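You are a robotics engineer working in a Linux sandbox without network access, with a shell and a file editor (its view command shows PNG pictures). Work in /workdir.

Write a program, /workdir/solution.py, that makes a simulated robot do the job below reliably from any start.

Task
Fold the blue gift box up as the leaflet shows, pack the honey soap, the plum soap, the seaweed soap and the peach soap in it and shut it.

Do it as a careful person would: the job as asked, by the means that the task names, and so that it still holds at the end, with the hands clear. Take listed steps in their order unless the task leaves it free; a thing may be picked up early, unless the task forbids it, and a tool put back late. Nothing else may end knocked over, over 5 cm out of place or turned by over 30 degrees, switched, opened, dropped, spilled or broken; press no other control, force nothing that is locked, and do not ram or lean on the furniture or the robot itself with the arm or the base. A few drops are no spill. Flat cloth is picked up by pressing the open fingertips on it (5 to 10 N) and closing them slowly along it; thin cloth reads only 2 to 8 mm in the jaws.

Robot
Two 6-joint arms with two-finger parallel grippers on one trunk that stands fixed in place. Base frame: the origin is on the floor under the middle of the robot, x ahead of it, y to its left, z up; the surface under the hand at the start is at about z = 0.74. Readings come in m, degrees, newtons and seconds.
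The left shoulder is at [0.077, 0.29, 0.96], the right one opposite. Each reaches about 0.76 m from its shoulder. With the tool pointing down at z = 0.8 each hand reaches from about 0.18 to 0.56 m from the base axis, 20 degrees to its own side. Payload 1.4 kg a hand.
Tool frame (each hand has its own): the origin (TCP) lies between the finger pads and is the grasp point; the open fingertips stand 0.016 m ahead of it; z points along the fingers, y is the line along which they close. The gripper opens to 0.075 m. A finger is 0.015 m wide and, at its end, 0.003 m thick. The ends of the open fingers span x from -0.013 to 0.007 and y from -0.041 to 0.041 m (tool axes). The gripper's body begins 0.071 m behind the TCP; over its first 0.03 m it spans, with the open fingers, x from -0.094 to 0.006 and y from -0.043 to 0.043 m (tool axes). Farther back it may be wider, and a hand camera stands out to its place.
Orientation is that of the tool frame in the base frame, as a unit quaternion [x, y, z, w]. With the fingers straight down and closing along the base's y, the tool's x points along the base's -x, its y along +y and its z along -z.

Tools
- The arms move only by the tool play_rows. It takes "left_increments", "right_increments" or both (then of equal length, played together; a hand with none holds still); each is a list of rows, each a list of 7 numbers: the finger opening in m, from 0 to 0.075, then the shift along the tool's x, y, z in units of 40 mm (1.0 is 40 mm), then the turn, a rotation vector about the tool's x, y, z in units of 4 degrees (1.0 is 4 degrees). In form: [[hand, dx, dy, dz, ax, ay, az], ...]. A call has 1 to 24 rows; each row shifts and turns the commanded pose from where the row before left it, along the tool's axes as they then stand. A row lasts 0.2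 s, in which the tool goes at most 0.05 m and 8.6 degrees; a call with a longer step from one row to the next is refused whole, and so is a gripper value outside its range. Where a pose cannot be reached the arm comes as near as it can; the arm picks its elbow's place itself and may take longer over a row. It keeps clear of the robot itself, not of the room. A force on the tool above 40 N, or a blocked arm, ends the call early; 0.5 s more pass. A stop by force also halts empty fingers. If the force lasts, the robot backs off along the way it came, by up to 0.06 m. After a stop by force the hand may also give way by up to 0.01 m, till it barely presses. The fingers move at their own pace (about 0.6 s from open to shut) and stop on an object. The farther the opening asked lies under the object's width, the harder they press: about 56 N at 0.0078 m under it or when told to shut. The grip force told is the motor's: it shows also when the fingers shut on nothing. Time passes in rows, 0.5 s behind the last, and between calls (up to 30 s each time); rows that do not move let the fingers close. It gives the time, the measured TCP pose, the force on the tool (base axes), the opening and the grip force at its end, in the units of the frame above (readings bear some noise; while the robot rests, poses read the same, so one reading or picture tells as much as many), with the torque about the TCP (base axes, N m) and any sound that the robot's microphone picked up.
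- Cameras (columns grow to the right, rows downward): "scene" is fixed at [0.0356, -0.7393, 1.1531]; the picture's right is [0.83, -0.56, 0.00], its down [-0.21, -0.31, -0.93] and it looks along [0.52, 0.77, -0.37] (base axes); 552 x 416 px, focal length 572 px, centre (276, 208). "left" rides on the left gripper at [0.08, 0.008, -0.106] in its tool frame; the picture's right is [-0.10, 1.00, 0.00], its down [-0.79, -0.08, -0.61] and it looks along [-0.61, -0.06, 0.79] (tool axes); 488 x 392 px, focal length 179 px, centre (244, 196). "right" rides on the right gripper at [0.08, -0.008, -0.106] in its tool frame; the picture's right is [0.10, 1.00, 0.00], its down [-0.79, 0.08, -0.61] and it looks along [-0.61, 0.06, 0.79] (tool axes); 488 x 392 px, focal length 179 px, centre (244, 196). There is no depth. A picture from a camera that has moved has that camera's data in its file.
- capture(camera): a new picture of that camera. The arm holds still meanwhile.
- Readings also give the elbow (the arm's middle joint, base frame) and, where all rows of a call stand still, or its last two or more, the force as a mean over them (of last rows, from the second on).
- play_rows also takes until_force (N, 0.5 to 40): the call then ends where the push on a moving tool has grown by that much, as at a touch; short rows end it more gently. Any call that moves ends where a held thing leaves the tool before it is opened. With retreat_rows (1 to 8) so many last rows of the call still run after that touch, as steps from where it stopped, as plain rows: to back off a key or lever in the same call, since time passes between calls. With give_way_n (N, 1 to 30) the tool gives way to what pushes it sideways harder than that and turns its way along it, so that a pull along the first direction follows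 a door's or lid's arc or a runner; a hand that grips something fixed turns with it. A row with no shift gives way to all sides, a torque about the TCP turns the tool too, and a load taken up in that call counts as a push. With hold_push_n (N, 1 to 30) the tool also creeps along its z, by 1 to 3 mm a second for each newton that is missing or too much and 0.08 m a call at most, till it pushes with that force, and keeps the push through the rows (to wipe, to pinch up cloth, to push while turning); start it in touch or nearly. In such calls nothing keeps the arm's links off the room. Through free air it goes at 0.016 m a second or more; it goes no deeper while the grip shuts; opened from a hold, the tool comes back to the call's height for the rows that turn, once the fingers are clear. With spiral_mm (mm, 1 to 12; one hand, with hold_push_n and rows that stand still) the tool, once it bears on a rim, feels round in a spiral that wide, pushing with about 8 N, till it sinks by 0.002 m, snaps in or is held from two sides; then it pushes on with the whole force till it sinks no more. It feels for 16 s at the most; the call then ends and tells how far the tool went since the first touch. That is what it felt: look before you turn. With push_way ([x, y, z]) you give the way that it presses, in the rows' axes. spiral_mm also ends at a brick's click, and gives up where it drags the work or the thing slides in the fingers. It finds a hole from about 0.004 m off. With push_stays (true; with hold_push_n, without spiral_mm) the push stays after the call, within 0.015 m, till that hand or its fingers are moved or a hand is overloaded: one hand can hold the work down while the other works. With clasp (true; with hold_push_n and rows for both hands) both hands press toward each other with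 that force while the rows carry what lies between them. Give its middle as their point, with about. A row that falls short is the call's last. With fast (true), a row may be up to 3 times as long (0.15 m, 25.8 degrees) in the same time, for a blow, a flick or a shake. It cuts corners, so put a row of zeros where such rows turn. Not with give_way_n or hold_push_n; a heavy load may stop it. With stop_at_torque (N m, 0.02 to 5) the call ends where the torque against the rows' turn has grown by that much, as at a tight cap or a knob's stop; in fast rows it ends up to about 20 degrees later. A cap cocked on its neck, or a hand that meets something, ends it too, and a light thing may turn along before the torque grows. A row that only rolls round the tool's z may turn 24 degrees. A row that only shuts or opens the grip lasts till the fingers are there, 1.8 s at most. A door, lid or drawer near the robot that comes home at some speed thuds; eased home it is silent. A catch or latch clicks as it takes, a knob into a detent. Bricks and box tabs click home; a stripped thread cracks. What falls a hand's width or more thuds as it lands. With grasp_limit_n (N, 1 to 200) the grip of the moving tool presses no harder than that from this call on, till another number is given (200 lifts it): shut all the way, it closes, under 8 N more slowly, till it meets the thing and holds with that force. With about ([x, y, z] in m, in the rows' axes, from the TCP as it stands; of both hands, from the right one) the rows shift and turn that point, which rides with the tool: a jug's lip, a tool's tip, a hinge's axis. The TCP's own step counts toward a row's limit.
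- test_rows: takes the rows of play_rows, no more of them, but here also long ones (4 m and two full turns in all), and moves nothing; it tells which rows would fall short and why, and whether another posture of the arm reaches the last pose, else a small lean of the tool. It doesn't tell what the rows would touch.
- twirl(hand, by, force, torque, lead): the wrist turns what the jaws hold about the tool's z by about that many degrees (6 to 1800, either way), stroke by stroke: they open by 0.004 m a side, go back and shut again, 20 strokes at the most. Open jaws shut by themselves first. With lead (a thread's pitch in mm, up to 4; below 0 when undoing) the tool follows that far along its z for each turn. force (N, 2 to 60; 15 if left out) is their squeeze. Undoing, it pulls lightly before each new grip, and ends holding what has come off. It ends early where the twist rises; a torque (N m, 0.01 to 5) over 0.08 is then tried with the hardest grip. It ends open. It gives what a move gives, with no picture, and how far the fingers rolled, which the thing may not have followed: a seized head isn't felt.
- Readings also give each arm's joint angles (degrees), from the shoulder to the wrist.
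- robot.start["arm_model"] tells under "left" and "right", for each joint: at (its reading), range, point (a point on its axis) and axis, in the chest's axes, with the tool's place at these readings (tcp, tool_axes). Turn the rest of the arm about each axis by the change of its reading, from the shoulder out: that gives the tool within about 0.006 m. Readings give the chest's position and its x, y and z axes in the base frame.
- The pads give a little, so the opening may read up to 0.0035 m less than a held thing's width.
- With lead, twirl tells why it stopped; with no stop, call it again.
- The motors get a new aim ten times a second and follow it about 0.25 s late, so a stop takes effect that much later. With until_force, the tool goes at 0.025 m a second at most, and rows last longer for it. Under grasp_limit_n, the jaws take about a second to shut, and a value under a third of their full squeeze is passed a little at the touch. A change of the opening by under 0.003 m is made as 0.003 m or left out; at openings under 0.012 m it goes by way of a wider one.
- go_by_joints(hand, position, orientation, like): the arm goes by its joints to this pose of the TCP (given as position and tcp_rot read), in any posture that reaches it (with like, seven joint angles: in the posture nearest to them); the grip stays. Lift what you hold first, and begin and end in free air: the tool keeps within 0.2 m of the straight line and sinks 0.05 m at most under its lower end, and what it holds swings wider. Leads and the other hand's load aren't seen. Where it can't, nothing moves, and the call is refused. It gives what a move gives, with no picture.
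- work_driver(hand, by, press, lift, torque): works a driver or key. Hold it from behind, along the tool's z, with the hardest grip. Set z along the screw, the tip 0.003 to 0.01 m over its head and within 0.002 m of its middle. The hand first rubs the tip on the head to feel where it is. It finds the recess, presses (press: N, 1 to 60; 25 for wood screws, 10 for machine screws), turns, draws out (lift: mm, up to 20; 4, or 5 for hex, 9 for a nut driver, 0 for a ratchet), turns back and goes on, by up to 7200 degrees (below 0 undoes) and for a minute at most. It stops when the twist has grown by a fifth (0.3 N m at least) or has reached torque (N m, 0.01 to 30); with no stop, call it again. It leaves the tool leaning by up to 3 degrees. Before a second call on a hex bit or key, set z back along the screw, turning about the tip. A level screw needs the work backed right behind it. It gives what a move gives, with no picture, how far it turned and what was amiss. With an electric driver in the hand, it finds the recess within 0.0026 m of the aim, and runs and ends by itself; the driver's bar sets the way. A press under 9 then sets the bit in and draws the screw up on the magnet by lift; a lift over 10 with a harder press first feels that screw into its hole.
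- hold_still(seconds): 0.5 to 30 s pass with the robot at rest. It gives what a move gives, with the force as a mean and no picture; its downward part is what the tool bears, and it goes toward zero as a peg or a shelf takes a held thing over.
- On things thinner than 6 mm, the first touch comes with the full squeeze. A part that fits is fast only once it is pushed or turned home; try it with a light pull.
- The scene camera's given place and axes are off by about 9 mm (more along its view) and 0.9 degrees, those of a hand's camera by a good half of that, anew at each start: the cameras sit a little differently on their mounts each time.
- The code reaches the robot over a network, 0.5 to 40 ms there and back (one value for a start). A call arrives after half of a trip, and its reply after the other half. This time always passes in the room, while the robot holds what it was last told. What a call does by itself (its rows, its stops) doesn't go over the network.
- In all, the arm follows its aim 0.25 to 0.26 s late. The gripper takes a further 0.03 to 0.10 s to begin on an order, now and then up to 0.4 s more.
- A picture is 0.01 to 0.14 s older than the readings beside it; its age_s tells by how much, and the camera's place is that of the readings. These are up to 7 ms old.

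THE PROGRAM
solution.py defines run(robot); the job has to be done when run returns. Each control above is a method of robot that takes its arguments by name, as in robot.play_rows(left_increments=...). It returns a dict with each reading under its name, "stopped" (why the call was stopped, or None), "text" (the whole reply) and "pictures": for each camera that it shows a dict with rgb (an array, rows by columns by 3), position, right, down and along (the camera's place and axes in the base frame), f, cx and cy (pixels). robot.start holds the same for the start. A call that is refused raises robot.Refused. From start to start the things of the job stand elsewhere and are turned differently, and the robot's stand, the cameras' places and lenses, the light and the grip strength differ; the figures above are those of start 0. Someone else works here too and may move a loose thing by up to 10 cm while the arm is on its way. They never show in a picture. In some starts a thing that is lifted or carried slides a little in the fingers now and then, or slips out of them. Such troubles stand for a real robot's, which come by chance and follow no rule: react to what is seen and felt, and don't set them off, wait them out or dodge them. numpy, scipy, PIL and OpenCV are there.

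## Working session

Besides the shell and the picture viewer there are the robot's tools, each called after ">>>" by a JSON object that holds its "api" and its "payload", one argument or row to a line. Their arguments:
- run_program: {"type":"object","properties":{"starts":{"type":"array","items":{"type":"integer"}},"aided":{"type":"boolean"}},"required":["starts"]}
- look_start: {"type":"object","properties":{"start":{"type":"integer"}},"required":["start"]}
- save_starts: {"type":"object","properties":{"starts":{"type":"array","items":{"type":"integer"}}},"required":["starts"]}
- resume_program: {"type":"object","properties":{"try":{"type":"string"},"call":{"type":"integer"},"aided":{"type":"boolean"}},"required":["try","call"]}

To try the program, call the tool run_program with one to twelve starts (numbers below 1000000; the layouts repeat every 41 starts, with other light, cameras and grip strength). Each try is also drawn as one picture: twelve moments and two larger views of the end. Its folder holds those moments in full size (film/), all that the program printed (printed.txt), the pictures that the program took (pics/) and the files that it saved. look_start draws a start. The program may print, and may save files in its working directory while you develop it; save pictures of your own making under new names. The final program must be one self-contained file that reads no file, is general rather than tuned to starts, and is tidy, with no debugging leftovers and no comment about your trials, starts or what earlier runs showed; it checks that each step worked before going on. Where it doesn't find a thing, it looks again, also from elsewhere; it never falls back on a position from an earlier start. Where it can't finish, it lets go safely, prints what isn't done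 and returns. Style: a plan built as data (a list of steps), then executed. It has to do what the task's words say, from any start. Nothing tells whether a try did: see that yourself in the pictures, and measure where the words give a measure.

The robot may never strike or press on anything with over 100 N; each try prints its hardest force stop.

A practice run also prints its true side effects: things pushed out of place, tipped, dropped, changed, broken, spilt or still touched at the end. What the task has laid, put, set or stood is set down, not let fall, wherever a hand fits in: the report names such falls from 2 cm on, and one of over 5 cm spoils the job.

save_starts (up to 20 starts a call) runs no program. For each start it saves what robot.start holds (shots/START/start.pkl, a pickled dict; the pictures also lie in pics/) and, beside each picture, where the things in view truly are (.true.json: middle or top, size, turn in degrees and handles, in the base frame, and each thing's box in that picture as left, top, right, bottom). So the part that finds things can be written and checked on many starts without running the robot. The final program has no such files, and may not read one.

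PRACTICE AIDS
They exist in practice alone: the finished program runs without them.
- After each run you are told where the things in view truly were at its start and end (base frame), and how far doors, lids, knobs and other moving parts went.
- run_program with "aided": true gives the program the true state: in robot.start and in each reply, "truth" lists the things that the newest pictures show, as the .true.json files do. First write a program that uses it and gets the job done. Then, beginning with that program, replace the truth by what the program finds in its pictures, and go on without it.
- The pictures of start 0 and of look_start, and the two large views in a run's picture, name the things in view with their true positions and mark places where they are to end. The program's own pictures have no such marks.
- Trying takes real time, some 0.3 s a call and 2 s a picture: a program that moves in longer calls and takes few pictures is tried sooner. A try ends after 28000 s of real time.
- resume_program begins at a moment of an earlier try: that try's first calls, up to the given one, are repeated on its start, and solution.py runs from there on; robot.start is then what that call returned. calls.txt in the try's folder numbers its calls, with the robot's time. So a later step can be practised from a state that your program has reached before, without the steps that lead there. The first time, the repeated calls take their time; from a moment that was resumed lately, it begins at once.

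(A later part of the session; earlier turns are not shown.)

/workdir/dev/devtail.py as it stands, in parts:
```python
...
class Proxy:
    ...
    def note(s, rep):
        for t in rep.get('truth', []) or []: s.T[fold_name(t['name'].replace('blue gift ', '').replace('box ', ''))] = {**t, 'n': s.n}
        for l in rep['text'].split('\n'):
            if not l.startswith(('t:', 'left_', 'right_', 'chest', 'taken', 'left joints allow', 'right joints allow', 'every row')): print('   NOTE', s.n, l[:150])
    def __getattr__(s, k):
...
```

```bash
cd /workdir; cat dev/model.py dev/vision.py
```

```text
# The box. Its frame: origin under the middle of the base, x toward the lid, y along the creases of the long walls.
CARD = 0.002
DEPTH, WIDTH, WALL = 0.056, 0.096, 0.06
MIRROR = np.diag([1.0, -1.0, 1.0])
EAR = [(0.057, 0.0935), (0.057, 0.142), (0.062, 0.147), (0.098, 0.147), (0.114, 0.116), (0.115, 0.0935)]


def both_sides(half):
    return half + [(x, -y) for x, y in reversed(half)]


def make_panels():
    """name: (parent, a point of its crease, the way from the crease into the panel, outline), all as the blank lies flat."""
    panels = {
        'base': (None, (0, 0), (1, 0), both_sides([(-0.056, 0.096), (0.056, 0.096)])),
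        'front': ('base', (-0.056, 0), (-1, 0), both_sides([(-0.1156, 0.0935), (-0.056, 0.0935)])),
        'back': ('base', (0.056, 0), (1, 0), both_sides([(0.056, 0.0935), (0.116, 0.0935)])),
        'lid': ('back', (0.116, 0), (1, 0), both_sides([(0.116, 0.0878), (0.2257, 0.0878)])),
        'tuck': ('lid', (0.2257, 0), (1, 0), both_sides([(0.2257, 0.0805), (0.259, 0.0805), (0.273, 0.0745), (0.279, 0.0605)])),
    }
    for side, s in SIDE.items():
        for name, parent, y, outline in (
                ('outer', 'base', 0.096, [(-0.056, 0.096), (-0.056, 0.156), (0.056, 0.156), (0.056, 0.096)]),
                ('top', side + ' outer', 0.156, [(-0.056, 0.156), (-0.056, 0.1606), (0.056, 0.1606), (0.056, 0.156)]),
                ('inner', side + ' top', 0.1606, [(-0.053, 0.1606), (-0.053, 0.2195), (0.053, 0.2195), (0.053, 0.1606)]),
                ('front ear', 'front', 0.0935, [(-x, y) for x, y in EAR]),
                ('back ear', 'back', 0.0935, EAR),
                ('wing', 'lid', 0.0878, [(0.117, 0.0878), (0.122, 0.101), (0.13, 0.114), (0.145, 0.129), (0.165, 0.141), (0.2, 0.141), (0.2235, 0.0878)])):
            panels[side + ' ' + name] = (parent, (0, s * y), (0, s), [(a, s * b) for a, b in outline])
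    return panels


PANELS = make_panels()


def panel_frames(folds):
    """Where each panel stands in the box's frame, as (R, t), with the creases folded by these angles."""
    frames = {}
    for name, (parent, crease, outward, _) in PANELS.items():
        if parent is None:
            frames[name] = np.eye(3), np.zeros(3)
            continue
        R, t = frames[parent]
        point, turn = vec(*crease, CARD / 2), rot((outward[1], -outward[0], 0), folds.get(name, 0))
        frames[name] = R @ turn, t + R @ (point - turn @ point)
    return frames


# Seeing: the box's edges are matched with those in the pictures.
NAMES = list(PANELS)
FOLDS = NAMES[1:]
CAMERAS = HANDS + ('scene',)
CUBE = np.array([(x, y, z) for x in (-1, 1) for y in (-1, 1) for z in (-1, 1)], float)
BALL = np.r_[CUBE * 0.65, np.eye(3) * 1.1, -np.eye(3) * 1.1]
BLUE = 0.19


def hangs_on(name, fold):
    return name is not None and (name == fold or hangs_on(PANELS[name][0], fold))


def panel_sides():
    """Each panel as half planes, and points along its sides with their outward way and their panel's number."""
    planes, points, ways, owners = np.zeros((len(NAMES), 8, 3)), [], [], []
    for k, name in enumerate(NAMES):
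        outline = np.array(PANELS[name][3])
        for i, (a, b) in enumerate(zip(outline, np.roll(outline, -1, 0))):
            way = (b - a)[::-1] * (1, -1) / np.linalg.norm(b - a)
            way *= np.sign(way @ (a - outline.mean(0)))
            planes[k, i] = *way, -way @ a
            count = max(1, round(np.linalg.norm(b - a) / 0.006))
            points += [(*(a + (b - a) * (j + 0.5) / count), 0) for j in range(count)]
            ways += [(*way, 0)] * count
            owners += [k] * count
    return planes, np.array(points), np.array(ways), np.array(owners)


PLANES, EDGE_POINTS, EDGE_WAYS, EDGE_OWNERS = panel_sides()
HANGS = np.array([[hangs_on(name, fold) for fold in FOLDS] for name in NAMES])


def spin_about(points, axes):
    """The motions (shift at the origin, turn) of one degree about these axes."""
    return np.radians(np.c_[np.cross(points, axes), axes])


def free_motions(point, axes):
    return np.r_[np.c_[axes.T, np.zeros((3, 3))], spin_about(np.tile(point, (3, 1)), axes.T)]


def block(low, high):
    return (vec(*low) + high) / 2 + CUBE * (vec(*high) - low) / 2


def arm_hulls(rig, hand, own):
    """Convex bodies that cover an arm, each as points. Its own camera does not see itself."""
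    p, R, joints, _ = rig.pose(hand)
    half = rig.opening(hand) / 2
    finger = np.r_[block((-0.006, half - 0.003, 0.01), (0.011, half + 0.007, 0.02)),
                   block((-0.09, half - 0.003, -0.075), (0.011, half + 0.031, -0.062))]
    parts = [finger, finger @ MIRROR, block((-0.098, -0.07, -0.135), (0.012, 0.07, -0.068))]
    parts += [] if own else [block((0, -0.028, -0.138), (0.105, 0.028, -0.082))]
    links = [np.r_[a + r * BALL, b + r * BALL] for a, b, r in zip(joints, joints[1:], (0.06, 0.06, 0.05, 0.048, 0.04))]
    return [p + part @ R.T for part in parts] + links


class View:
    """One picture, with how its camera stood and what the arms hide in it."""

    def __init__(self, rig, camera, picture):
        self.camera, self.arm = camera, rig.arm.get(camera)
        self.f, self.centre = picture['f'], vec(picture['cx'], picture['cy']) - 0.5
        p = np.array(picture['position'])
        R = Rotation.from_matrix(np.array([picture[k] for k in ('right', 'down', 'along')]).T).as_matrix()
        if self.arm:
            self.q = rig.joints(camera)
            self.shares = self.arm.error_shares(self.q)
            tool, axes = self.arm.forward(self.q)[:2]
            p, R = axes.T @ (p - tool), axes.T @ R
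        self.mount = p, R
        self.rgb = cv2.GaussianBlur(picture['rgb'].astype(np.float32), (0, 0), 0.6)
        red, _, blue = np.moveaxis(self.rgb, 2, 0)
        self.layers = np.dstack([(blue - red) / (blue + red + 20), np.log(self.rgb.mean(2) + 10), np.ones_like(red)])
        self.hulls = [hull for hand in HANDS for hull in arm_hulls(rig, hand, hand == camera)]

    def place(self, errors, play=np.zeros(6)):
        """Sets where the camera stands, and how each of its errors (mount, then arm) and its play move it."""
        p, R = self.mount
        p, R = p + R @ errors[:3], R @ turned(np.radians(errors[3:6]))
        arm = np.zeros((7, 6))
        if self.arm:
            tool, axes, points, joint_axes = self.arm.forward(self.q + self.shares @ errors[6:])
            p, R, arm = tool + axes @ p, axes @ R, self.shares.T @ spin_about(points, joint_axes)
        pivot, turn = p + R[:, 2] * (0.14 if self.arm else 0.9), turned(np.radians(play[3:]))
        self.p, self.R = pivot + play[:3] + turn @ (p - pivot), turn @ R
        self.motions = np.r_[free_motions(self.p, self.R), arm, free_motions(pivot, np.eye(3))]

    def project(self, points):
        seen = (points - self.p) @ self.R
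        return self.centre + self.f * seen[..., :2] / np.maximum(seen[..., 2:], 1e-3)

    def rays(self, pixels):
        return np.insert((pixels - self.centre) / self.f, 2, 1, axis=-1) @ self.R.T

    def cover(self, hulls):
        """The pixels that these convex bodies take."""
        mask = np.zeros(self.rgb.shape[:2], np.uint8)
        for hull in hulls:
            depth = (hull - self.p) @ self.R[:, 2] - 0.01
            near, far, ahead = hull[depth <= 0, None], hull[depth > 0], depth[depth > 0]
            cuts = far + (near - far) * (ahead / (ahead - depth[depth <= 0, None]))[..., None]
            if len(far):
                pixels = self.project(np.r_[far, cuts.reshape(-1, 3)])
                cv2.fillConvexPoly(mask, cv2.convexHull(pixels.round().astype(np.int32)), 1)
        return mask > 0

    def mask_arms(self):
        self.layers[..., 2] = ~self.cover(self.hulls)

    def sample(self, pixels):
        return cv2.remap(self.layers, pixels.astype(np.float32), None, cv2.INTER_LINEAR)

    def ground(self):
        """Blueness, light and whether it is in sight, for each cell of the board's level."""
        return np.moveaxis(self.sample(self.project(GROUND)), 2, 0)

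    def edges(self, frames, reach):
        """The box's edge points that should show: their number, place, pixel and outward normal, whether they stand
        against the background, how much of an edge the picture has along each normal, and whether it is blue within."""
        Rs, ts = frames
        eye = np.einsum('kij,ki->kj', Rs, self.p - ts)
        face = CARD * (eye[:, 2] > CARD / 2)
        R = Rs[EDGE_OWNERS]
        points = np.einsum('nij,nj->ni', R, EDGE_POINTS) + ts[EDGE_OWNERS] + R[:, :, 2] * face[EDGE_OWNERS, None]
        way = np.einsum('nij,nj->ni', R, EDGE_WAYS)
        pixels = self.project(points)
        normal = (self.project(points + 1e-4 * np.cross(R[:, :, 2], way)) - pixels)[:, ::-1] * (1, -1)
        normal *= np.sign(((self.project(points + 1e-4 * way) - pixels) * normal).sum(1))[:, None]
        normal /= np.linalg.norm(normal, axis=1)[:, None] + 1e-12
        ids = np.flatnonzero(((points - self.p) @ self.R[:, 2] > 0.03) & (self.sample(pixels[None])[0, :, 2] > 0.99))
        rays = self.rays(np.r_[pixels[ids] - 3 * normal[ids], pixels[ids] + 3 * normal[ids]]) @ Rs
        depth = (face - eye[:, 2])[:, None] / (rays[..., 2] + 1e-12)
        hits = np.insert(eye[:, None, :2] + depth[..., None] * rays[..., :2], 2, 1, axis=2)
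        depth[(depth < 0) | ((hits @ PLANES.transpose(0, 2, 1)).max(2) > 0)] = np.inf
        inner, outer = np.where(np.isinf(depth.min(0)), -1, depth.argmin(0)).reshape(2, -1)
        flush = (abs((Rs[inner, :, 2] * Rs[outer, :, 2]).sum(1)) > 0.9) & (outer >= 0)
        flush &= abs(((points[ids] - ts[outer]) * Rs[outer, :, 2]).sum(1) - face[outer]) < 0.002
        keep = (inner == EDGE_OWNERS[ids]) & ~flush
        ids, clear = ids[keep], outer[keep, None] < 0
        lines = pixels[ids, None] + normal[ids, None] * np.arange(-reach - 3, reach + 4)[:, None]
        blue, light, free = np.moveaxis(self.sample(lines) if len(ids) else np.zeros((0, 2 * reach + 7, 3)), 2, 0)
        within, beyond = blue[:, :-6], blue[:, 6:]
        strength = np.where(clear, (blue[:, 2:-4] - blue[:, 4:-2]) / 0.12 * (within - beyond > 0.1) * (beyond < BLUE),
                            abs(light[:, 2:-4] - light[:, 4:-2]) / 0.12 * (beyond > BLUE))
        strength *= (within > BLUE) & (free[:, :-6] > 0.99) & (free[:, 6:] > 0.99)
        keep = (free[:, reach] > 0.99) & (free[:, reach + 6] > 0.99)
        ids = ids[keep]
        return ids, points[ids], pixels[ids], normal[ids], clear[keep, 0], strength[keep], within[keep, reach] > BLUE


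class Sight:
    """What is known of the box (x, y, yaw, then its folds) and of the cameras' and arms' errors."""
    ERRORS = {'left': vec(0.002, 0.002, 0.007, 0.4, 0.4, 0.4, 0.7, 1.2, 1.8, 3, 1.2, 2, 2.5),
              'scene': vec(0.006, 0.006, 0.012, 0.7, 0.7, 0.7, *[1e-6] * 7)}
    ERRORS['right'] = ERRORS['left']
    PLAY = {'left': np.repeat((0.0012, 0.3), 3), 'right': np.repeat((0.0012, 0.3), 3), 'scene': np.repeat((0.001, 0.05), 3)}

    def __init__(self):
        self.box = np.zeros(3 + len(FOLDS))
        self.errors = {camera: np.zeros(13) for camera in CAMERAS}

    def __getitem__(self, fold):
        return self.box[3 + FOLDS.index(fold)]

    def __setitem__(self, fold, angle):
        self.box[3 + FOLDS.index(fold)] = angle

    def pose(self):
        return vec(*self.box[:2], BOARD), rz(self.box[2])

    def frames(self):
        origin, axes = self.pose()
        Rs, ts = map(np.array, zip(*panel_frames(dict(zip(FOLDS, self.box[3:]))).values()))
        return axes @ Rs, origin + ts @ axes.T

    def motions(self, frames):
        creases = np.array([R @ (*PANELS[n][1], CARD / 2) + t for n, R, t in zip(NAMES, *frames)])
        axes = np.array([R @ (PANELS[n][2][1], -PANELS[n][2][0], 0) for n, R in zip(NAMES, frames[0])])
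        return np.r_[free_motions(self.pose()[0], np.eye(3))[[0, 1, 5]], spin_about(creases[1:], axes[1:])]

    def fit(self, views, doubt, reaches, calibrate=False):
        """Moves the box, within its doubt, till its edges lie on the pictures'. Tells what doubt is left."""
        size = len(self.box)
        blocks = {camera: size + 13 * k + np.arange(13) for k, camera in enumerate(CAMERAS)}
        plays = size + 39 + np.arange(6 * len(views)).reshape(-1, 6)
        x = np.concatenate([self.box, *(self.errors[c] for c in CAMERAS), np.zeros(plays.size)])
        expected = x.copy()
        expected[size:] *= not calibrate
        spread = np.concatenate([doubt, *(self.ERRORS[c] * (1 if calibrate else 1e-3) for c in CAMERAS),
                                 *(self.PLAY[view.camera] for view in views)])
        for reach in reaches:
            frames = self.frames()
            rows, misses, motions = [], [], self.motions(frames)
            for view, play in zip(views, plays):
                view.place(x[blocks[view.camera]], x[play])
                ids, points, pixels, normal, clear, strength, _ = view.edges(frames, reach)
                score = np.minimum(strength, 1.5) * (1 - 0.5 * abs(np.linspace(-1, 1, 2 * reach + 1)))
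                near = abs(np.arange(2 * reach + 1) - score.argmax(1)[:, None]) <= 2
                weight = np.maximum(strength, 0) ** 3 * near + 1e-12
                miss = weight @ np.arange(-reach, reach + 1) / weight.sum(1)
                found = (score.max(1) > 0.35) & (clear | (reach < 8))
                depth = (points - view.p) @ view.R[:, 2]
                slope = np.c_[view.f * normal, -(normal * (pixels - view.centre)).sum(1)] @ view.R.T / depth[:, None]
                wrench = np.c_[slope, np.cross(points, slope)]
                row = np.zeros((len(ids), len(x)))
                row[:, :size] = wrench @ motions.T
                row[:, 3:size] *= HANGS[EDGE_OWNERS[ids]]
                row[:, np.r_[blocks[view.camera], play]] = -wrench @ view.motions.T
                noise = np.hypot(np.where(clear, 1.0, 2.0), 0.0008 * view.f / depth)
                rows.append((row / noise[:, None])[found])
                misses.append(np.c_[miss / noise, miss][found])
            rows, misses, step = np.concatenate(rows) * spread, np.concatenate(misses), np.zeros(len(x))
            for scale in (1, 0.5, 0.3, 0.3):
                left = (misses[:, 0] - rows @ step) * misses[:, 1] / (misses[:, 0] + 1e-12)
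                weighted = rows.T / (1 + (left / (scale * reach)) ** 2) ** 2 * min(1, 4 / reach) ** 2
                stiffness = weighted @ rows + np.eye(len(x))
                step = np.linalg.solve(stiffness, weighted @ misses[:, 0] + (expected - x) / spread)
            x += step * spread
            self.box, self.errors = x[:size].copy(), {c: x[blocks[c]] for c in CAMERAS}
        for view, play in zip(views, plays):
            view.place(x[blocks[view.camera]], x[play])
        return (spread * np.sqrt(np.diag(np.linalg.inv(stiffness))))[:size]

    def support(self, views):
        """For each panel: how many of its edge points should show, how many do, and how many are not even blue."""
        frames, counts = self.frames(), np.zeros((3, len(NAMES)))
        for view in views:
            ids, *_, strength, blue = view.edges(frames, 2)
            for count, values in zip(counts, (np.ones(len(ids)), np.clip(strength.max(1), 0, 1), ~blue)):
                count += np.bincount(EDGE_OWNERS[ids], values, len(NAMES))
        return counts

    def agreement(self, views):
        return vec(-0.4, 1, -0.6) @ self.support(views).sum(1)

    def search(self, views):
        """Sets the box, folded as it is, to the place nearby where most of it falls on blue."""
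        (Rs, ts), origin = self.frames(), self.pose()[0]
        points = (np.einsum('nij,nj->ni', Rs[EDGE_OWNERS], EDGE_POINTS - 0.004 * EDGE_WAYS) + ts[EDGE_OWNERS])[::5] - origin
        shifts = np.array([(x, y, 0) for x in range(-14, 15) for y in range(-14, 15)]) * 0.01

        def best_shift(turn):
            samples = [view.sample(view.project(origin + shifts[:, None] + points @ rz(turn).T)) for view in views]
            score = sum((np.where(s[..., 0] > BLUE, 1, -4) * s[..., 2]).sum(1) for s in samples)
            return score.max() - 0.1 * abs(turn), *shifts[score.argmax(), :2], turn

        self.box[:3] += max(map(best_shift, range(-60, 61, 5)))[1:]

    def scan(self, views, fold, angles):
        """Sets a fold to the angle that agrees best with the pictures."""
        def trial(angle):
            self[fold] = angle
            return self.agreement(views)
        self[fold] = max(sorted(angles, key=lambda a: abs(a - self[fold])), key=trial)


CELL = 0.004
GROUND = np.dstack(np.meshgrid(np.arange(0.1, 0.85, CELL), np.arange(-0.65, 0.65, CELL), BOARD, indexing='ij'))
OUTLINE = np.array([(x, y, 0) for panel in PANELS.values() for x, y in panel[3]])


def draw_blank(cells, corner, origin, yaw):
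    """Marks the flat blank in a map of cells that begins at that corner."""
    for panel in PANELS.values():
        outline = (np.array(panel[3]) @ rz(yaw)[:2, :2].T + origin[:2] - corner[:2]) / CELL
        cv2.fillPoly(cells, [outline[:, ::-1].round().astype(np.int32)], 1)
    return cells


def find_blank(views):
    """Where the flat blank lies, roughly, by the blue on the board's level: x, y, yaw."""
    blue, seen = 0, 0.5
    for view in views:
        blueness, _, free = view.ground()
        blue, seen = blue + np.where(blueness > BLUE, 1, -1) * free, seen + free
    evidence = np.pad(blue / seen, 75).astype(np.float32)

    def best_place(yaw):
        shape = draw_blank(np.zeros((151, 151), np.float32), vec(0, 0), vec(75, 75) * CELL, yaw)
        score = cv2.matchTemplate(evidence, 2 * shape - cv2.dilate(shape, np.ones((11, 11))), cv2.TM_CCORR)
        return score.max(), *GROUND[np.unravel_index(score.argmax(), score.shape)][:2], yaw

    return max(map(best_place, range(-180, 180, 3)))[1:]


def board_end(view, middle):
    """How far ahead the dark board reaches, behind that point on it; 0 if the picture does not tell."""
    blueness, light, free = view.ground()
    ahead, aside = np.moveaxis(GROUND - middle, 2, 0)[:2]
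    bare = (free > 0.99) & (blueness < BLUE) & (abs(aside) < 0.3)
    if not (bare & (abs(ahead) < 0.15)).any():
        return 0
    bright = bare & (ahead > 0) & (light > np.median(light[bare & (abs(ahead) < 0.15)]) + 0.3)
    rows = np.flatnonzero(bright.sum(1) > 0.3 * bare.sum(1) + 8)
    return GROUND[rows[0], 0, 0] if len(rows) else 0


# The soaps: hue, its spread and the least saturation of the wrapping at either side of the white band.
SOAPS = {'honey': (48, 14, 0.42), 'plum': (278, 30, 0.2), 'seaweed': (102, 24, 0.26), 'peach': (5, 15, 0.2)}
SOAP_SIZE = vec(0.054, 0.036)
SOAP_PARTS = [block((a, -0.018, -0.009), (b, 0.018, 0.009)) for a, b in ((-0.027, -0.01), (-0.01, 0.01), (0.01, 0.027))]


class SoapFinder:
    """Lays a soap's shape over the pixels of its colour."""

    def __init__(self, views, name):
        hue, spread, least = SOAPS[name]
        self.views, self.evidence = views, []
        for view in views:
            h, s, v = np.moveaxis(cv2.cvtColor(view.rgb, cv2.COLOR_RGB2HSV), 2, 0)
            self.evidence.append(np.where((abs(wrap(h - hue)) < spread) & (s > least) & (v > 25), 1, -1) * view.layers[..., 2])

    def match(self, centre, axes):
        """The pixels that agree with a soap there less those that do not, and the count of both."""
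        total = np.zeros(2)
        for view, evidence in zip(self.views, self.evidence):
            if (centre - view.p) @ view.R[:, 2] < 0.05:
                continue
            shape, eye = np.zeros(evidence.shape, np.uint8), (view.p - centre) @ axes[:, 0]
            for k in np.argsort([-abs(eye - x) for x in (-0.02, 0, 0.02)]):
                corners = (view.project(centre + SOAP_PARTS[k] @ axes.T) * 8).round().astype(np.int32)
                cv2.fillConvexPoly(shape, cv2.convexHull(corners), int(k != 1), shift=3)
            covered = evidence[shape.view(bool)]
            total += covered.sum(), abs(covered).sum()
        return total

    def refine(self, pose, x, steps):
        """Climbs from x to where pose(x) matches best. Tells the match, its quality and that x."""
        best = self.match(*pose(x))
        for scale in (1, 0.5, 0.25, 0.12):
            for _ in range(8):
                trials = [x + scale * step for step in np.r_[np.diag(steps), -np.diag(steps)] if step.any()]
                matches = np.array([self.match(*pose(trial)) for trial in trials])
                if matches[:, 0].max() <= best[0]:
                    break
                x, best = trials[matches[:, 0].argmax()], matches[matches[:, 0].argmax()]
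        return best[0], best[0] / (best[1] + 20), x

    @staticmethod
    def flat(x):
        return vec(*x[:2], x[3] + 0.009), rz(x[2])

    def settle(self, x):
        return self.refine(self.flat, x, (0.004, 0.004, 10, 0))

    def lying(self, floor):
        """Where the soap lies on that level (x, y, yaw, level), or None."""
        guesses = [vec(x + 0.018 * cos(a), y + 0.018 * sin(a), a, floor)
                   for x, y in self.patches(floor + 0.012) for a in range(0, 360, 30)]
        guesses.sort(key=lambda x: -self.match(*self.flat(x))[0])
        _, quality, x = max(map(self.settle, guesses[:3]), key=lambda fit: fit[0], default=(0, 0, None))
        return x if quality > 0.2 else None

    def patches(self, z):
        """Where the largest patches of the soap's colour would be at that height."""
        for view, evidence in zip(self.views, self.evidence):
            _, _, sizes, middles = cv2.connectedComponentsWithStats((evidence > 0).astype(np.uint8))
            for k in np.argsort(-sizes[1:, cv2.CC_STAT_AREA])[:6] + 1:
                ray = view.rays(middles[k])
                x, y, _ = view.p + ray * (z - view.p[2]) / min(ray[2], -1e-3)
                if sizes[k, cv2.CC_STAT_AREA] > 15 and 0.15 < x < 0.78 and abs(y) < 0.65:
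                    yield x, y
```

```bash
cd /workdir; cat dev/core.py; cat dev/mk.py; cat dev/L; grep -h "stops so far" runs/093_start9/log.txt | head -3
```

```text
import math
import re
from collections import namedtuple

import cv2
import numpy as np
from scipy.spatial.transform import Rotation


def vec(*a):
    return np.array(a, float)


def rot(axis, deg):
    x, y, z = np.asarray(axis, float) / np.linalg.norm(axis)
    k = np.array([[0, -z, y], [z, 0, -x], [-y, x, 0]])
    return np.eye(3) + sin(deg) * k + (1 - cos(deg)) * k @ k


def sin(deg):
    return math.sin(math.radians(deg))


def cos(deg):
    return math.cos(math.radians(deg))


def rx(deg):
    return rot((1, 0, 0), deg)


def ry(deg):
    return rot((0, 1, 0), deg)


def rz(deg):
    return rot((0, 0, 1), deg)


def rotvec(R):
    return Rotation.from_matrix(R).as_rotvec()


def turned(v):
    return Rotation.from_rotvec(v).as_matrix()


def angle_between(A, B):
    return np.degrees(np.linalg.norm(rotvec(A.T @ B)))


def wrap(deg):
    return (deg + 180) % 360 - 180


BOARD, TABLE = 0.749, 0.74
HANDS = ('left', 'right')
SIDE = {'left': 1, 'right': -1}
OTHER = {'left': 'right', 'right': 'left'}
DOWN = np.diag([-1.0, 1.0, -1.0])
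TIP = vec(0.002, 0, 0.016)
BULK = np.array([(-0.094, 0.047, -0.071), (-0.094, -0.047, -0.071), (0.1, 0.02, -0.1), (0.1, -0.02, -0.1)])
STAND = vec(0.17, 0, 0.885)
JOINTS = [0, 1, 3, 4, 5, 6]
JOINT_STIFFNESS = vec(80, 80, 80, 11, 10, 10)


class Trouble(Exception):
    """A move or a step did not go as planned."""


class Arm:
    """Kinematics of one arm."""

    def __init__(self, model, chest, chest_axes):
        self.at = np.array(model['at'])[JOINTS]
        self.range = np.array(model['range'])[JOINTS]
        self.point = np.array(model['point'])[JOINTS] @ chest_axes + chest
        self.axis = np.array(model['axis'])[JOINTS] @ chest_axes
        self.axis /= np.linalg.norm(self.axis, axis=1)[:, None]
        self.tcp = np.array(model['tcp']) @ chest_axes + chest
        self.axes = Rotation.from_matrix((np.array(model['tool_axes']) @ chest_axes).T).as_matrix()
        self.errors = np.zeros(7)

    def error_shares(self, q):
        """How the arm's errors (six joint offsets and the shoulder's sag) add to each joint's reading."""
        points = self.forward(q)[2]
        return np.c_[np.eye(6), np.eye(6)[1] * (np.linalg.norm((points[4] - points[1])[:2]) - 0.28)]

    def error(self, q):
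        return self.error_shares(q) @ self.errors

    def forward(self, q):
        R, t, points, axes = np.eye(3), np.zeros(3), [], []
        for point, axis, angle in zip(self.point, self.axis, q - self.at):
            points.append(R @ point + t)
            axes.append(R @ axis)
            turn = rot(axis, angle)
            t = t + R @ (point - turn @ point)
            R = R @ turn
        return R @ self.tcp + t, R @ self.axes, np.array(points), np.array(axes)

    def limits(self):
        return self.range[:, 0] + self.errors[:6], self.range[:, 1] + self.errors[:6]

    def inverse(self, p, R, q):
        for _ in range(60):
            at, axes_at, points, axes = self.forward(q)
            error = np.r_[p - at, 0.2 * rotvec(R @ axes_at.T)]
            if np.linalg.norm(error) < 5e-5:
                break
            J = np.r_[np.cross(axes, at - points).T, 0.2 * axes.T]
            step = np.degrees(np.linalg.solve(J.T @ J + 1e-4 * np.eye(6), J.T @ error))
            q = np.clip(q + step * min(1, 15 / abs(step).max()), *self.limits())
        return q, np.linalg.norm(error)


class Way:
    """A waypoint: the tool's point `at` goes to p, turned as R, with that opening, pushing with `push`."""

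    def __init__(self, p, R, grip=0.0, at=TIP, push=(0, 0, 0)):
        self.p, self.R, self.grip = np.array(p, float), R, grip
        self.at, self.push = np.array(at, float), np.array(push, float)

    def but(self, shift=(0, 0, 0), **changes):
        return Way(**{**vars(self), 'p': self.p + shift, **changes})

    def toward(self, end, part):
        p = self.p + self.R @ (end.at - self.at)
        return Way(p + part * (end.p - p), self.R @ turned(part * rotvec(self.R.T @ end.R)),
                   end.grip, end.at, self.push + part * (end.push - self.push))

    def gentle(self, end, part):
        """How much of the way one row may cover, so that the fingers come down slowly on the box and the board."""
        start, here, last = (self.toward(end, f).height() for f in (0, part, 1))
        return np.interp(here, (0.02, 0.04, 0.085, 0.13), (0.005, 0.011, 0.012, 0.04)) / max(start - last, 1e-6)

    def height(self):
        tips = [TIP + (0, side * self.grip / 2, 0) - self.at for side in (-1, 1)]
        return min((self.p + self.R @ tip)[2] for tip in tips) - BOARD


class Rig:
    """Moves both hands through waypoints and keeps track of what they were told."""

    def __init__(self, robot):
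        self.robot, self.last = robot, robot.start
        chest, axes = np.array(self.last['chest position']), np.array(self.last['chest axes'])
        self.arm = {h: Arm(self.last['arm_model'][h], chest, axes) for h in HANDS}
        self.told, self.wanted, self.way, self.q = {}, {}, {}, {}
        self.working, self.clicks, self.jolts = HANDS, 0, 0
        for hand in HANDS:
            self.sync(hand, min(0.075, self.opening(hand)))

    def reading(self, hand):
        return np.array(self.last[hand + '_position']), Rotation.from_quat(self.last[hand + '_tcp_rot']).as_matrix()

    def joints(self, hand):
        return np.array(self.last[hand + '_joint angles'])[JOINTS]

    def pose(self, hand):
        """The tool's place and axes, then the joints' points and axes, with the arm's errors made up for."""
        arm, q = self.arm[hand], self.joints(hand)
        return arm.forward(q + arm.error(q))

    def opening(self, hand):
        return self.last[hand + '_grip_width']

    def point(self, hand):
        p, R = self.pose(hand)[:2]
        return p + R @ self.way[hand].at

    def measured(self, hand, grip):
        p, R = self.pose(hand)[:2]
        return Way(p + R @ TIP, R, grip)

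    def sync(self, hand, grip):
        self.told[hand], self.q[hand], self.way[hand] = self.reading(hand), self.joints(hand), self.measured(hand, grip)
        self.wanted[hand] = *self.told[hand], self.way[hand]

    def margin(self, hand, ways):
        """What the arm has to spare at these waypoints: degrees in the joints, millimetres to the robot's own stand."""
        arm, q, spare = self.arm[hand], self.arm[hand].at, 90
        for way in ways:
            q, error = arm.inverse(way.p - way.R @ way.at, way.R, q)
            low, high = arm.limits()
            p, R, joints, _ = arm.forward(q)
            body = np.r_[p + BULK @ R.T, joints[3:] - (0.045, 0, 0.045)]
            spare = min(spare, -1000 * error if error > 1e-3 else np.minimum(q - low, high - q).min(),
                        1000 * (body - STAND)[:, ::2].max(1).min())
        return spare

    def aim(self, hand, way):
        """The place and axes to ask for, so that the soft joints push as the waypoint says, and that waypoint."""
        arm = self.arm[hand]
        q, error = arm.inverse(way.p - way.R @ way.at, way.R, self.q[hand])
        if error > 1e-3:
            raise Trouble('the %s hand cannot reach %s' % (hand, way.p.round(3)))
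        self.q[hand] = q
        points, axes = arm.forward(q)[2:]
        return (*arm.forward(q - arm.error(q) + np.degrees(np.cross(axes, way.p - points) @ way.push / JOINT_STIFFNESS))[:2], way)

    def divide(self, now, ways, step=0.03, turn=8, newton=3.0):
        """The aims, row by row, from now through lists of waypoints. step, turn and newton limit the change per row."""
        aims = []
        for k in range(max(map(len, ways.values()))):
            ends = {h: w[min(k, len(w) - 1)] for h, w in ways.items()}
            count = 1
            for h, end in ends.items():
                start = now[h].toward(end, 0)
                count = max(count, np.linalg.norm(end.p - start.p) / step, angle_between(start.R, end.R) / turn,
                            np.linalg.norm(end.push - start.push) / newton)
            count, done = math.ceil(count - 1e-6), 0.0
            while done < 1 - 1e-6:
                done = min(1.0, done + min(1 / count, *(now[h].gentle(end, done) for h, end in ends.items())))
                aims.append({h: self.aim(h, now[h].toward(end, done)) for h, end in ends.items()})
            now = ends
        return aims

    def move(self, ways, squeeze=None, **limits):
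        """Takes the hands through their waypoints, side by side. squeeze limits their grip from now on."""
        ways = {h: w if isinstance(w, list) else [w] for h, w in ways.items()}
        aims, options = self.divide(self.way, ways, **limits), {'grasp_limit_n': squeeze} if squeeze else {}
        self.way, self.working, self.jolts = {**self.way, **{h: w[-1] for h, w in ways.items()}}, tuple(ways), 0
        self.wanted.update(aims[-1])
        while aims:
            aims, options = self.play(aims, options), {}

    def play(self, aims, options):
        """Plays one call's worth of rows toward these aims and returns the aims that are left."""
        rows, reached, before = {h: [] for h in aims[0]}, [0], dict(self.told)
        while reached[-1] < len(aims) and len(reached) <= 24:
            aim = aims[reached[-1]]
            parts = math.ceil(max(max(1, np.linalg.norm(p - self.told[h][0]) / 0.048, angle_between(self.told[h][1], R) / 8.4)
                                  for h, (p, R, _) in aim.items()))
            for h, (p, R, way) in aim.items():
                at, axes = self.told[h]
                shift, spin = (p - at) / parts, rotvec(axes.T @ R) / parts
                rows[h].append([float(way.grip), *(axes.T @ shift / 0.04), *(np.degrees(spin) / 4)])
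                self.told[h] = at + shift, axes @ turned(spin)
            reached.append(reached[-1] + (parts == 1))
        try:
            self.last = self.robot.play_rows(**{h + '_increments': r for h, r in rows.items()}, **options)
        except self.robot.Refused as refusal:
            self.told, self.way = before, {h: self.measured(h, self.way[h].grip) for h in HANDS}
            raise Trouble('a move was refused: %s' % refusal)
        self.clicks += self.last['text'].count('click')
        stop = self.last['stopped'] or ('out of reach' if 'out of reach' in self.last['text'] else '')
        if not stop:
            return aims[reached[-1]:]
        row = re.search(r'row (\d+)', stop)
        played = min(reached[int(row.group(1)) if row else -1], len(aims) - 1)
        return self.take_up(stop, [{**self.wanted, **aim} for aim in aims[played:]])

    def take_up(self, stop, aims):
        """Card that leaves the fingers, or a jolt under a firm push, stops the hands for nothing: then they go on."""
        self.told = {h: self.reading(h) for h in HANDS}
        if 'held thing' in stop:
            return aims
        ways = {h: way for h, (_, _, way) in aims[0].items()}
        self.jolts += 1
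        if 'force' in stop and self.jolts <= 3 and any(np.linalg.norm(way.push) > 10 for way in ways.values()):
            return self.divide({h: self.measured(h, ways[h].grip) for h in HANDS}, {h: [ways[h]] for h in HANDS}, 0.005, 2, 2.0) + aims
        for hand in HANDS:
            self.sync(hand, ways[hand].grip)
        raise Trouble('a move ended early: ' + stop)
"""mk.py [try step] [stop=N] [first=N] [watch=a,b|a-b] [help=0]: builds the development solution.py"""
import sys, glob, pickle, base64, os, zlib
a = [x for x in sys.argv[1:] if '=' not in x]; kw = dict(x.split('=') for x in sys.argv[1:] if '=' in x)
sts = []
for name, k in zip(a[::2], a[1::2]):
    for d in ([sorted(glob.glob('/workdir/runs/*'))[-1]] if name == 'last' else sorted(glob.glob('/workdir/runs/%s' % name) or glob.glob('/workdir/runs/%s*' % name))):
        st = pickle.load(open(d + '/states.pkl', 'rb')).get(int(k))
        if st: sts.append(st); print('resume', os.path.basename(d), 'call', st['n'])
state = base64.b64encode(zlib.compress(pickle.dumps(sts))).decode() if sts else ''
parts = kw.get('parts', 'core,model,vision,steps').split(',')
watch = [k for w in kw.get('watch', '').split(',') if w for k in range(int(w.split('-')[0]), int(w.split('-')[-1]) + 1)]
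src = ''.join(open('/workdir/dev/%s.py' % p).read() for p in parts + ['devtail']) + '\nSTATE = %r\nSTOP = %s\nFIRST = %s\nWATCH = %s\nHELP = %s\nSPLIT = %s\nCAM = %r\n' % (state, kw.get('stop', 99), kw.get('first'), watch, kw.get('help', 0), kw.get('split', 0), kw.get('cam'))
src += 'RETRY = %s\nFORCE = [%s]\n' % (kw.get('retry', 1), kw.get('force', ''))
compile(src, 's', 'exec'); open('/workdir/solution.py', 'w').write(src)
#!/bin/bash
# L run [pattern to drop]: the log without the moves; L run a b: all lines of steps a..b
for d in /workdir/runs/$1*; do echo "== $(basename $d)"
if [ -z "$2" ]; then grep -v '^  m#' $d/log.txt | cut -c1-170
else awk -v a=$2 -v b=${3:-$2} '/^STEP/{k=$2} k>=a&&k<=b' $d/log.txt | cut -c1-190; fi; done
   NOTE 324 stops so far: 1, the hardest at 40 N
   NOTE 325 stops so far: 1, the hardest at 40 N
   NOTE 326 stops so far: 1, the hardest at 40 N
```

```bash
cd /workdir; sed -i "s/'right joints allow', 'every row'))/'right joints allow', 'every row', 'stops so far'))/" dev/devtail.py
sed -i "s/elif 'NOTE' in l and 'click' not in l and 'held thing' not in l:/elif 'stops so far' in l: pass\n        elif 'NOTE' in l and 'click' not in l and 'held thing' not in l:/" dev/S
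sed -i "s/| cut -c1-170/| grep -v 'stops so far' | cut -c1-170/; s/| cut -c1-190/| grep -v 'stops so far' | cut -c1-190/" dev/L
cat > dev/F <<'E'
#!/bin/bash
cd /workdir; cat dev/core.py dev/model.py dev/vision.py dev/steps.py > solution.py; python -m py_compile solution.py && wc -l solution.py
E
chmod +x dev/F; dev/F; dev/L 093_start4 26 30 | head -70
```

```text
1625 solution.py
== 093_start4
STEP 26 release left #316
  m#317 release:1193 l [27 88 39] e[-6  5 -7] F[0 0 2] g25.2/0.0 
  m#318 back_off:991 l [-21  85  95] e[-3 -1 -4] F[1 1 2] g25.2/0.1 
  m#319 park:1001 l [ 75 233 160] e[ 2 -4 -4] F[1 0 1] g0.0/29.0 
  L#322 t511 release:1196 (375 4 4.1) [-2.7 -3.6 -0.9] q0.94/690
STEP 27 roll_side left #322
  m#323 roll_side:1284 l [-12 235   9] e[-2  3  0] F[ 2 -3 -3] g0.0/28.7 
  m#324 roll_side:1285 l [-12  99  44] e[-4  1 -5] F[ 4 -5  1] g0.0/29.0 
  m#325 roll_side:1288 l [-12  98  44] e[-6  0 -5] F[ 3 -3  1] g59.8/0.0 
  m#326 roll_side:1289 l [ 3 98 28] e[-12  -3  -5] F[ 3 -1 -3] g48.1/0.3 
  L#329 t526 roll_side:1290 (378 -1 3.1) [-1.4 -4.8 -0.9] q0.86/266 lo=88 lt=17 li=107 !lt 17/12 !li 107/117
STEP 28 meet_ridge left #329
  m#330 meet_ridge:1300 l [-26  93  64] e[-12   9  -1] F[ 13 -10 -24] g56.5/41.2 
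STEP 29 release right #330
  m#331 release:1193 r [-29 -89  64] e[-3 -2 -3] F[1 0 0] g25.0/0.2 
  m#332 back_off:991 r [-73 -90 125] e[-2 -2 -4] F[1 0 2] g25.0/0.0 
  m#333 park:1001 r [  45 -242  160] e[ 1  2 -7] F[0 0 3] g0.0/33.5 
  L#336 t536 release:1196 (388 -11 2.6) [ 1.3 -5.9 -1.4] TILT 3 q0.80/530 !lt 18/5 !lo 91/51
STEP 30 seat_side left #336
  m#337 seat_side:1309 l [-26  93  64] e[-15   2  -5] F[  6  -5 -29] g55.2/23.9 
  m#338 seat_side:1310 l [-26  93  69] e[  3 -18  11] F[ 3  4 -3] g55.4/24.7 
FAILED Trouble('the left wall is not doubled between the fingers') []
  END #341 F=90 rw=-11 B=91 lfe=117 L=-15 lt=6 lo=59 li=110 lbe=119 [[0.408, -0.026, 0.764], -88.0, 7]
Trying to roll and lock the left wall, the left wall is not doubled between the fingers.
  m#342 let_go:1549 l [-47 206  85] e[13 -6 -3] F[-2  0  2] g55.6/25.8 
  m#343 set_down:977 l [-47 206  -5] e[15  4 37] F[  2   2 -28] g55.6/25.0 
  m#344 set_down:979 l [-47 206 112] e[ 6  2 -5] F[-1 -1  3] g74.8/0.8 
  m#345 bear:995 l [-47 206 112] e[ 5  1 -5] F[-1 -1  2] g74.8/0.4 
  m#346 let_go:1552 l [-47 206 112] e[ 5  1 -5] F[-1 -1  2] g74.8/0.8 
  m#347 back_off:991 l [-47 206 202] e[ 5  2 -5] F[ 0 -2  2] g74.5/0.1 
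  m#348 let_go:1558 l [-47 206 202] e[ 5  2 -5] F[ 0 -1  2] g74.5/0.0 
  m#349 park:1001 l [ 58 249 160] e[ 1 -4 -5] F[1 0 2] g0.0/18.6 
  m#350 bear:995 r [  36 -231  160] e[ 1  2 -7] F[0 0 3] g0.0/33.8 
  m#351 let_go:1552 r [  36 -231  160] e[ 1  2 -7] F[0 0 3] g18.1/0.0 
  m#352 back_off:991 r [  15 -240  246] e[ 5  2 -8] F[0 0 4] g18.1/0.0 
  m#353 let_go:1558 r [  15 -240  246] e[ 5  2 -8] F[0 0 4] g18.1/0.1 
  m#354 park:1001 r [  36 -231  160] e[ 1  0 -5] F[0 0 2] g0.0/0.1 
```

>>> {"api": "run_program", "payload": {
  "starts": [2,5]
}}

```text
start 2: the program ran to its end; ended at 794 s after 532 calls; force stops 0; side effects: none; picture: runs/094_start2/film.png
truly, at the start (base frame, m): blue gift box middle [0.47, 0.121, 0.75], turned -92.0 degrees; honey soap middle [0.578, 0.412, 0.758], turned -31.0 degrees; blue gift box inside top [0.474, 0.121, 0.751], turned -92.0 degrees; plum soap middle [0.604, -0.144, 0.758], turned 56.0 degrees; seaweed soap middle [0.502, 0.469, 0.758], turned -161.0 degrees; peach soap middle [0.541, -0.26, 0.758], turned 66.0 degrees; blue gift box left front ear middle [0.39, 0.242, 0.75], turned to -0.0 degrees (shut 90.0, open 0.0); blue gift box front wall middle [0.384, 0.124, 0.75], turned to 0.0 degrees (shut 90.0, open 0.0); blue gift box left outer wall middle [0.475, 0.247, 0.75], turned to 0.0 degrees (shut 90.0, open 0.0); blue gift box left wall top middle [0.476, 0.279, 0.75], turned to -0.0 degrees (shut 90.0, open 0.0); blue gift box left inner wall middle [0.477, 0.311, 0.75], turned to -0.0 degrees (shut 90.0, open 0.0); blue gift box right front ear middle [0.381, 0.006, 0.75], turned to -0.0 degrees (shut 90.0, open 0.0); blue gift box left back ear middle [0.559, 0.236, 0.75], turned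 to 0.0 degrees (shut 90.0, open 0.0); gift box work board middle [0.528, 0.09, 0.744], turned -90.0 degrees; blue gift box back wall middle [0.556, 0.118, 0.75], turned to -0.0 degrees (shut 90.0, open 0.0); blue gift box right outer wall middle [0.465, -0.005, 0.75], turned to 0.0 degrees (shut 90.0, open 0.0)
truly, at the end (base frame, m): blue gift box right wall top middle [0.382, -0.094, 0.81], turned to 88.9 degrees (shut 90.0, open 0.0); blue gift box left wall top middle [0.385, 0.093, 0.81], turned to 93.1 degrees (shut 90.0, open 0.0); blue gift box right outer wall middle [0.381, -0.097, 0.78], turned to 89.6 degrees (shut 90.0, open 0.0); blue gift box right lid wing middle [0.381, -0.088, 0.785], turned to 89.2 degrees (shut 90.0, open 0.0); blue gift box left outer wall middle [0.385, 0.095, 0.78], turned to 89.6 degrees (shut 90.0, open 0.0); blue gift box right inner wall middle [0.382, -0.091, 0.781], turned to 90.4 degrees (shut 90.0, open 0.0); blue gift box left lid wing middle [0.385, 0.087, 0.785], turned to 89.0 degrees (shut 90.0, open 0.0); blue gift box left inner wall middle [0.385, 0.09, 0.78], turned to 86.2 degrees (shut 90.0, open 0.0); gift box work board middle [0.528, 0.09, 0.744], turned -90.0 degrees; blue gift box lid middle [0.384, -0.001, 0.808], turned to 91.5 degrees (shut 90.0, open 0.0); blue gift box tuck flap middle [0.329, 0.001, 0.779], turned to 88.0 degrees (shut 90.0, open 0.0); blue gift box front wall middle [0.327, 0.001, 0.78], turned to 89.3 degrees (shut 90.0, open 0.0)
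truly, parts that move: blue gift box left front ear turns from 90 (shut) to 0 (open) degrees: -0 at the start, -77.8 to 172 on the way, 89.5 at the end; blue gift box front wall turns from 90 (shut) to 0 (open) degrees: 0 at the start, 0 to 165.4 on the way, 89.3 at the end; blue gift box left outer wall turns from 90 (shut) to 0 (open) degrees: 0 at the start, 0 to 90.5 on the way, 89.6 at the end; blue gift box left wall top turns from 90 (shut) to 0 (open) degrees: -0 at the start, -0.3 to 94.3 on the way, 93.1 at the end; blue gift box left inner wall turns from 90 (shut) to 0 (open) degrees: -0 at the start, -0 to 140 on the way, 86.2 at the end; blue gift box right front ear turns from 90 (shut) to 0 (open) degrees: -0 at the start, -77.8 to 172 on the way, 89.5 at the end; blue gift box left back ear turns from 90 (shut) to 0 (open) degrees: 0 at the start, -1.7 to 172 on the way, 89.5 at the end; blue gift box back wall turns from 90 (shut) to 0 (open) degrees: -0 at the start, -0 to 137.8 on the way, 90.7 at the end
The box is folded, packed and shut.

start 5: the program ran to its end; ended at 836 s after 540 calls; force stops 2, the hardest at 40 N; side effects: none; picture: runs/094_start5/film.png
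truly, at the start (base frame, m): blue gift box middle [0.432, 0.005, 0.75], turned -44.0 degrees; honey soap middle [0.557, 0.348, 0.758], turned -1.0 degrees; blue gift box inside top [0.435, 0.008, 0.751], turned -44.0 degrees; plum soap middle [0.306, -0.199, 0.758], turned 107.0 degrees; seaweed soap middle [0.379, 0.458, 0.758], turned -149.0 degrees; peach soap middle [0.518, -0.294, 0.758], turned 36.0 degrees; blue gift box front wall middle [0.373, -0.057, 0.75], turned to 0.0 degrees (shut 90.0, open 0.0); blue gift box left front ear middle [0.288, 0.025, 0.75], turned to -0.0 degrees (shut 90.0, open 0.0); blue gift box right front ear middle [0.46, -0.138, 0.75], turned to -0.0 degrees (shut 90.0, open 0.0); blue gift box left outer wall middle [0.341, 0.092, 0.75], turned to 0.0 degrees (shut 90.0, open 0.0); blue gift box right outer wall middle [0.523, -0.082, 0.75], turned to 0.0 degrees (shut 90.0, open 0.0); blue gift box left wall top middle [0.317, 0.114, 0.75], turned to -0.0 degrees (shut 90.0, open 0.0); blue gift box right wall top middle [0.547, -0.104, 0.75], turned to -0.0 degrees (shut 90.0, open 0.0); blue gift box left inner wall middle [0.294, 0.136, 0.75], turned to -0.0 degrees (shut 90.0, open 0.0); blue gift box back wall middle [0.491, 0.067, 0.75], turned to -0.0 degrees (shut 90.0, open 0.0); blue gift box right inner wall middle [0.57, -0.126, 0.75], turned to -0.0 degrees (shut 90.0, open 0.0)
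truly, at the end (base frame, m): blue gift box left wall top middle [0.366, 0.091, 0.81], turned to 86.1 degrees (shut 90.0, open 0.0); blue gift box right wall top middle [0.351, -0.095, 0.81], turned to 92.9 degrees (shut 90.0, open 0.0); blue gift box left outer wall middle [0.366, 0.094, 0.78], turned to 89.6 degrees (shut 90.0, open 0.0); blue gift box left lid wing middle [0.365, 0.086, 0.785], turned to 89.0 degrees (shut 90.0, open 0.0); blue gift box left inner wall middle [0.366, 0.089, 0.781], turned to 93.2 degrees (shut 90.0, open 0.0); blue gift box right outer wall middle [0.35, -0.098, 0.78], turned to 89.6 degrees (shut 90.0, open 0.0); blue gift box right lid wing middle [0.35, -0.09, 0.785], turned to 89.0 degrees (shut 90.0, open 0.0); blue gift box right inner wall middle [0.351, -0.093, 0.78], turned to 86.8 degrees (shut 90.0, open 0.0); gift box work board middle [0.478, 0.09, 0.744], turned -90.0 degrees; blue gift box lid middle [0.358, -0.002, 0.808], turned to 90.9 degrees (shut 90.0, open 0.0); blue gift box back wall middle [0.413, -0.007, 0.78], turned to 91.3 degrees (shut 90.0, open 0.0); blue gift box front wall middle [0.302, 0.003, 0.78], turned to 89.1 degrees (shut 90.0, open 0.0); gift box leaflet middle [0.833, 0.091, 0.873], turned -93.0 degrees
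truly, parts that move: blue gift box front wall turns from 90 (shut) to 0 (open) degrees: 0 at the start, 0 to 165.5 on the way, 89.1 at the end; blue gift box left front ear turns from 90 (shut) to 0 (open) degrees: -0 at the start, -78.1 to 172 on the way, 89.5 at the end; blue gift box right front ear turns from 90 (shut) to 0 (open) degrees: -0 at the start, -78.1 to 172 on the way, 89.5 at the end; blue gift box left outer wall turns from 90 (shut) to 0 (open) degrees: 0 at the start, 0 to 90.5 on the way, 89.6 at the end; blue gift box right outer wall turns from 90 (shut) to 0 (open) degrees: 0 at the start, 0 to 90.5 on the way, 89.6 at the end; blue gift box left wall top turns from 90 (shut) to 0 (open) degrees: -0 at the start, -1.6 to 87.4 on the way, 86.1 at the end; blue gift box right wall top turns from 90 (shut) to 0 (open) degrees: -0 at the start, -0.3 to 95.6 on the way, 92.9 at the end; blue gift box left inner wall turns from 90 (shut) to 0 (open) degrees: -0 at the start, -0 to 141.3 on the way, 93.2 at the end
Trying to roll and lock the left wall, the left wall is not doubled between the fingers.
The box is folded, packed and shut.
```

```bash
cd /workdir; cat dev/sheet.py; cat dev/hist.py; ls runs/093_start4 | head -20; python - <<'E'
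import cv2,numpy as np
d='/workdir/runs/093_start4/'
ims=[cv2.resize(cv2.imread(d+'v%d.png'%n),(520,400)) for n in (320,321,322,327,328,329,334,335,336)]
cv2.imwrite('/workdir/v/a.png',np.vstack([np.hstack(ims[i:i+3]) for i in (0,3,6)]))
E
```

```text
import sys,glob,os
from PIL import Image, ImageDraw
import numpy as np
# usage: sheet.py run|last pattern[,pattern] cols scale [crop] 
r=sys.argv[1]
r=sorted(glob.glob('/workdir/runs/*'))[-1] if r=='last' else sorted(glob.glob(f'/workdir/runs/{r}*'))[0]
fs=[]
for p in sys.argv[2].split(','):
    sl=None
    if '@' in p: p,sl=p.split('@')
    f=sorted(glob.glob(f'{r}/pics/*{p}*.png'),key=lambda x:int(os.path.basename(x).split('_')[0]))
    if sl: f=eval(f'f[{sl}]'); f=[f] if isinstance(f,str) else f
    fs+=f
cols=int(sys.argv[3]); sc=float(sys.argv[4])
crop=eval(sys.argv[5]) if len(sys.argv)>5 else None
ims=[]
for f in fs:
    m=Image.open(f).convert('RGB')
    if crop: m=m.crop(crop)
    m=Image.fromarray((255*(np.array(m)/255.)**0.75).astype('uint8'))
    m=m.resize((int(m.width*sc),int(m.height*sc)),Image.LANCZOS); ImageDraw.Draw(m).text((3,3),os.path.basename(f)[:-4],fill=(255,0,0)); ims.append(m)
w=max(m.width for m in ims);h=max(m.height for m in ims)
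W=Image.new('RGB',(w*cols,h*((len(ims)+cols-1)//cols)))
for i,m in enumerate(ims): W.paste(m,(w*(i%cols),h*(i//cols)))
W.save('/workdir/v/a.png'); print(W.size,len(ims))
"""hist.py run first_call fold,fold: truth and estimate of folds at each look"""
import sys,glob,pickle,numpy as np
src=''.join(open('/workdir/dev/%s.py'%p).read() for p in ('core','model','vision')); exec(src)
def unplain(o):
    if isinstance(o, dict): return {k: unplain(v) for k, v in o.items()}
    if isinstance(o, tuple): return np.array(o[1]) if o[0]=='arr' else [unplain(v) for v in o[1]] if o[0]!='Way' else None
    return o
for d in sorted(glob.glob('/workdir/runs/%s*'%sys.argv[1])):
    rec=unplain(pickle.load(open(d+'/looks.pkl','rb'))); print(d[14:])
    for l in rec['looks']:
        if l['n']>=int(sys.argv[2]): print(l['n'],l['who'],*['%s %.0f/%s'%(f,l['after'][3+FOLDS.index(f)],l['truth'].get(f)) for f in sys.argv[3].split(',')])
calls.txt
film
film.png
log.txt
looks.pkl
pics
printed.txt
solution.py
states.pkl
v10.png
v110.png
v111.png
v112.png
v12.png
v128.png
v129.png
v13.png
v130.png
v141.png
v142.png
```

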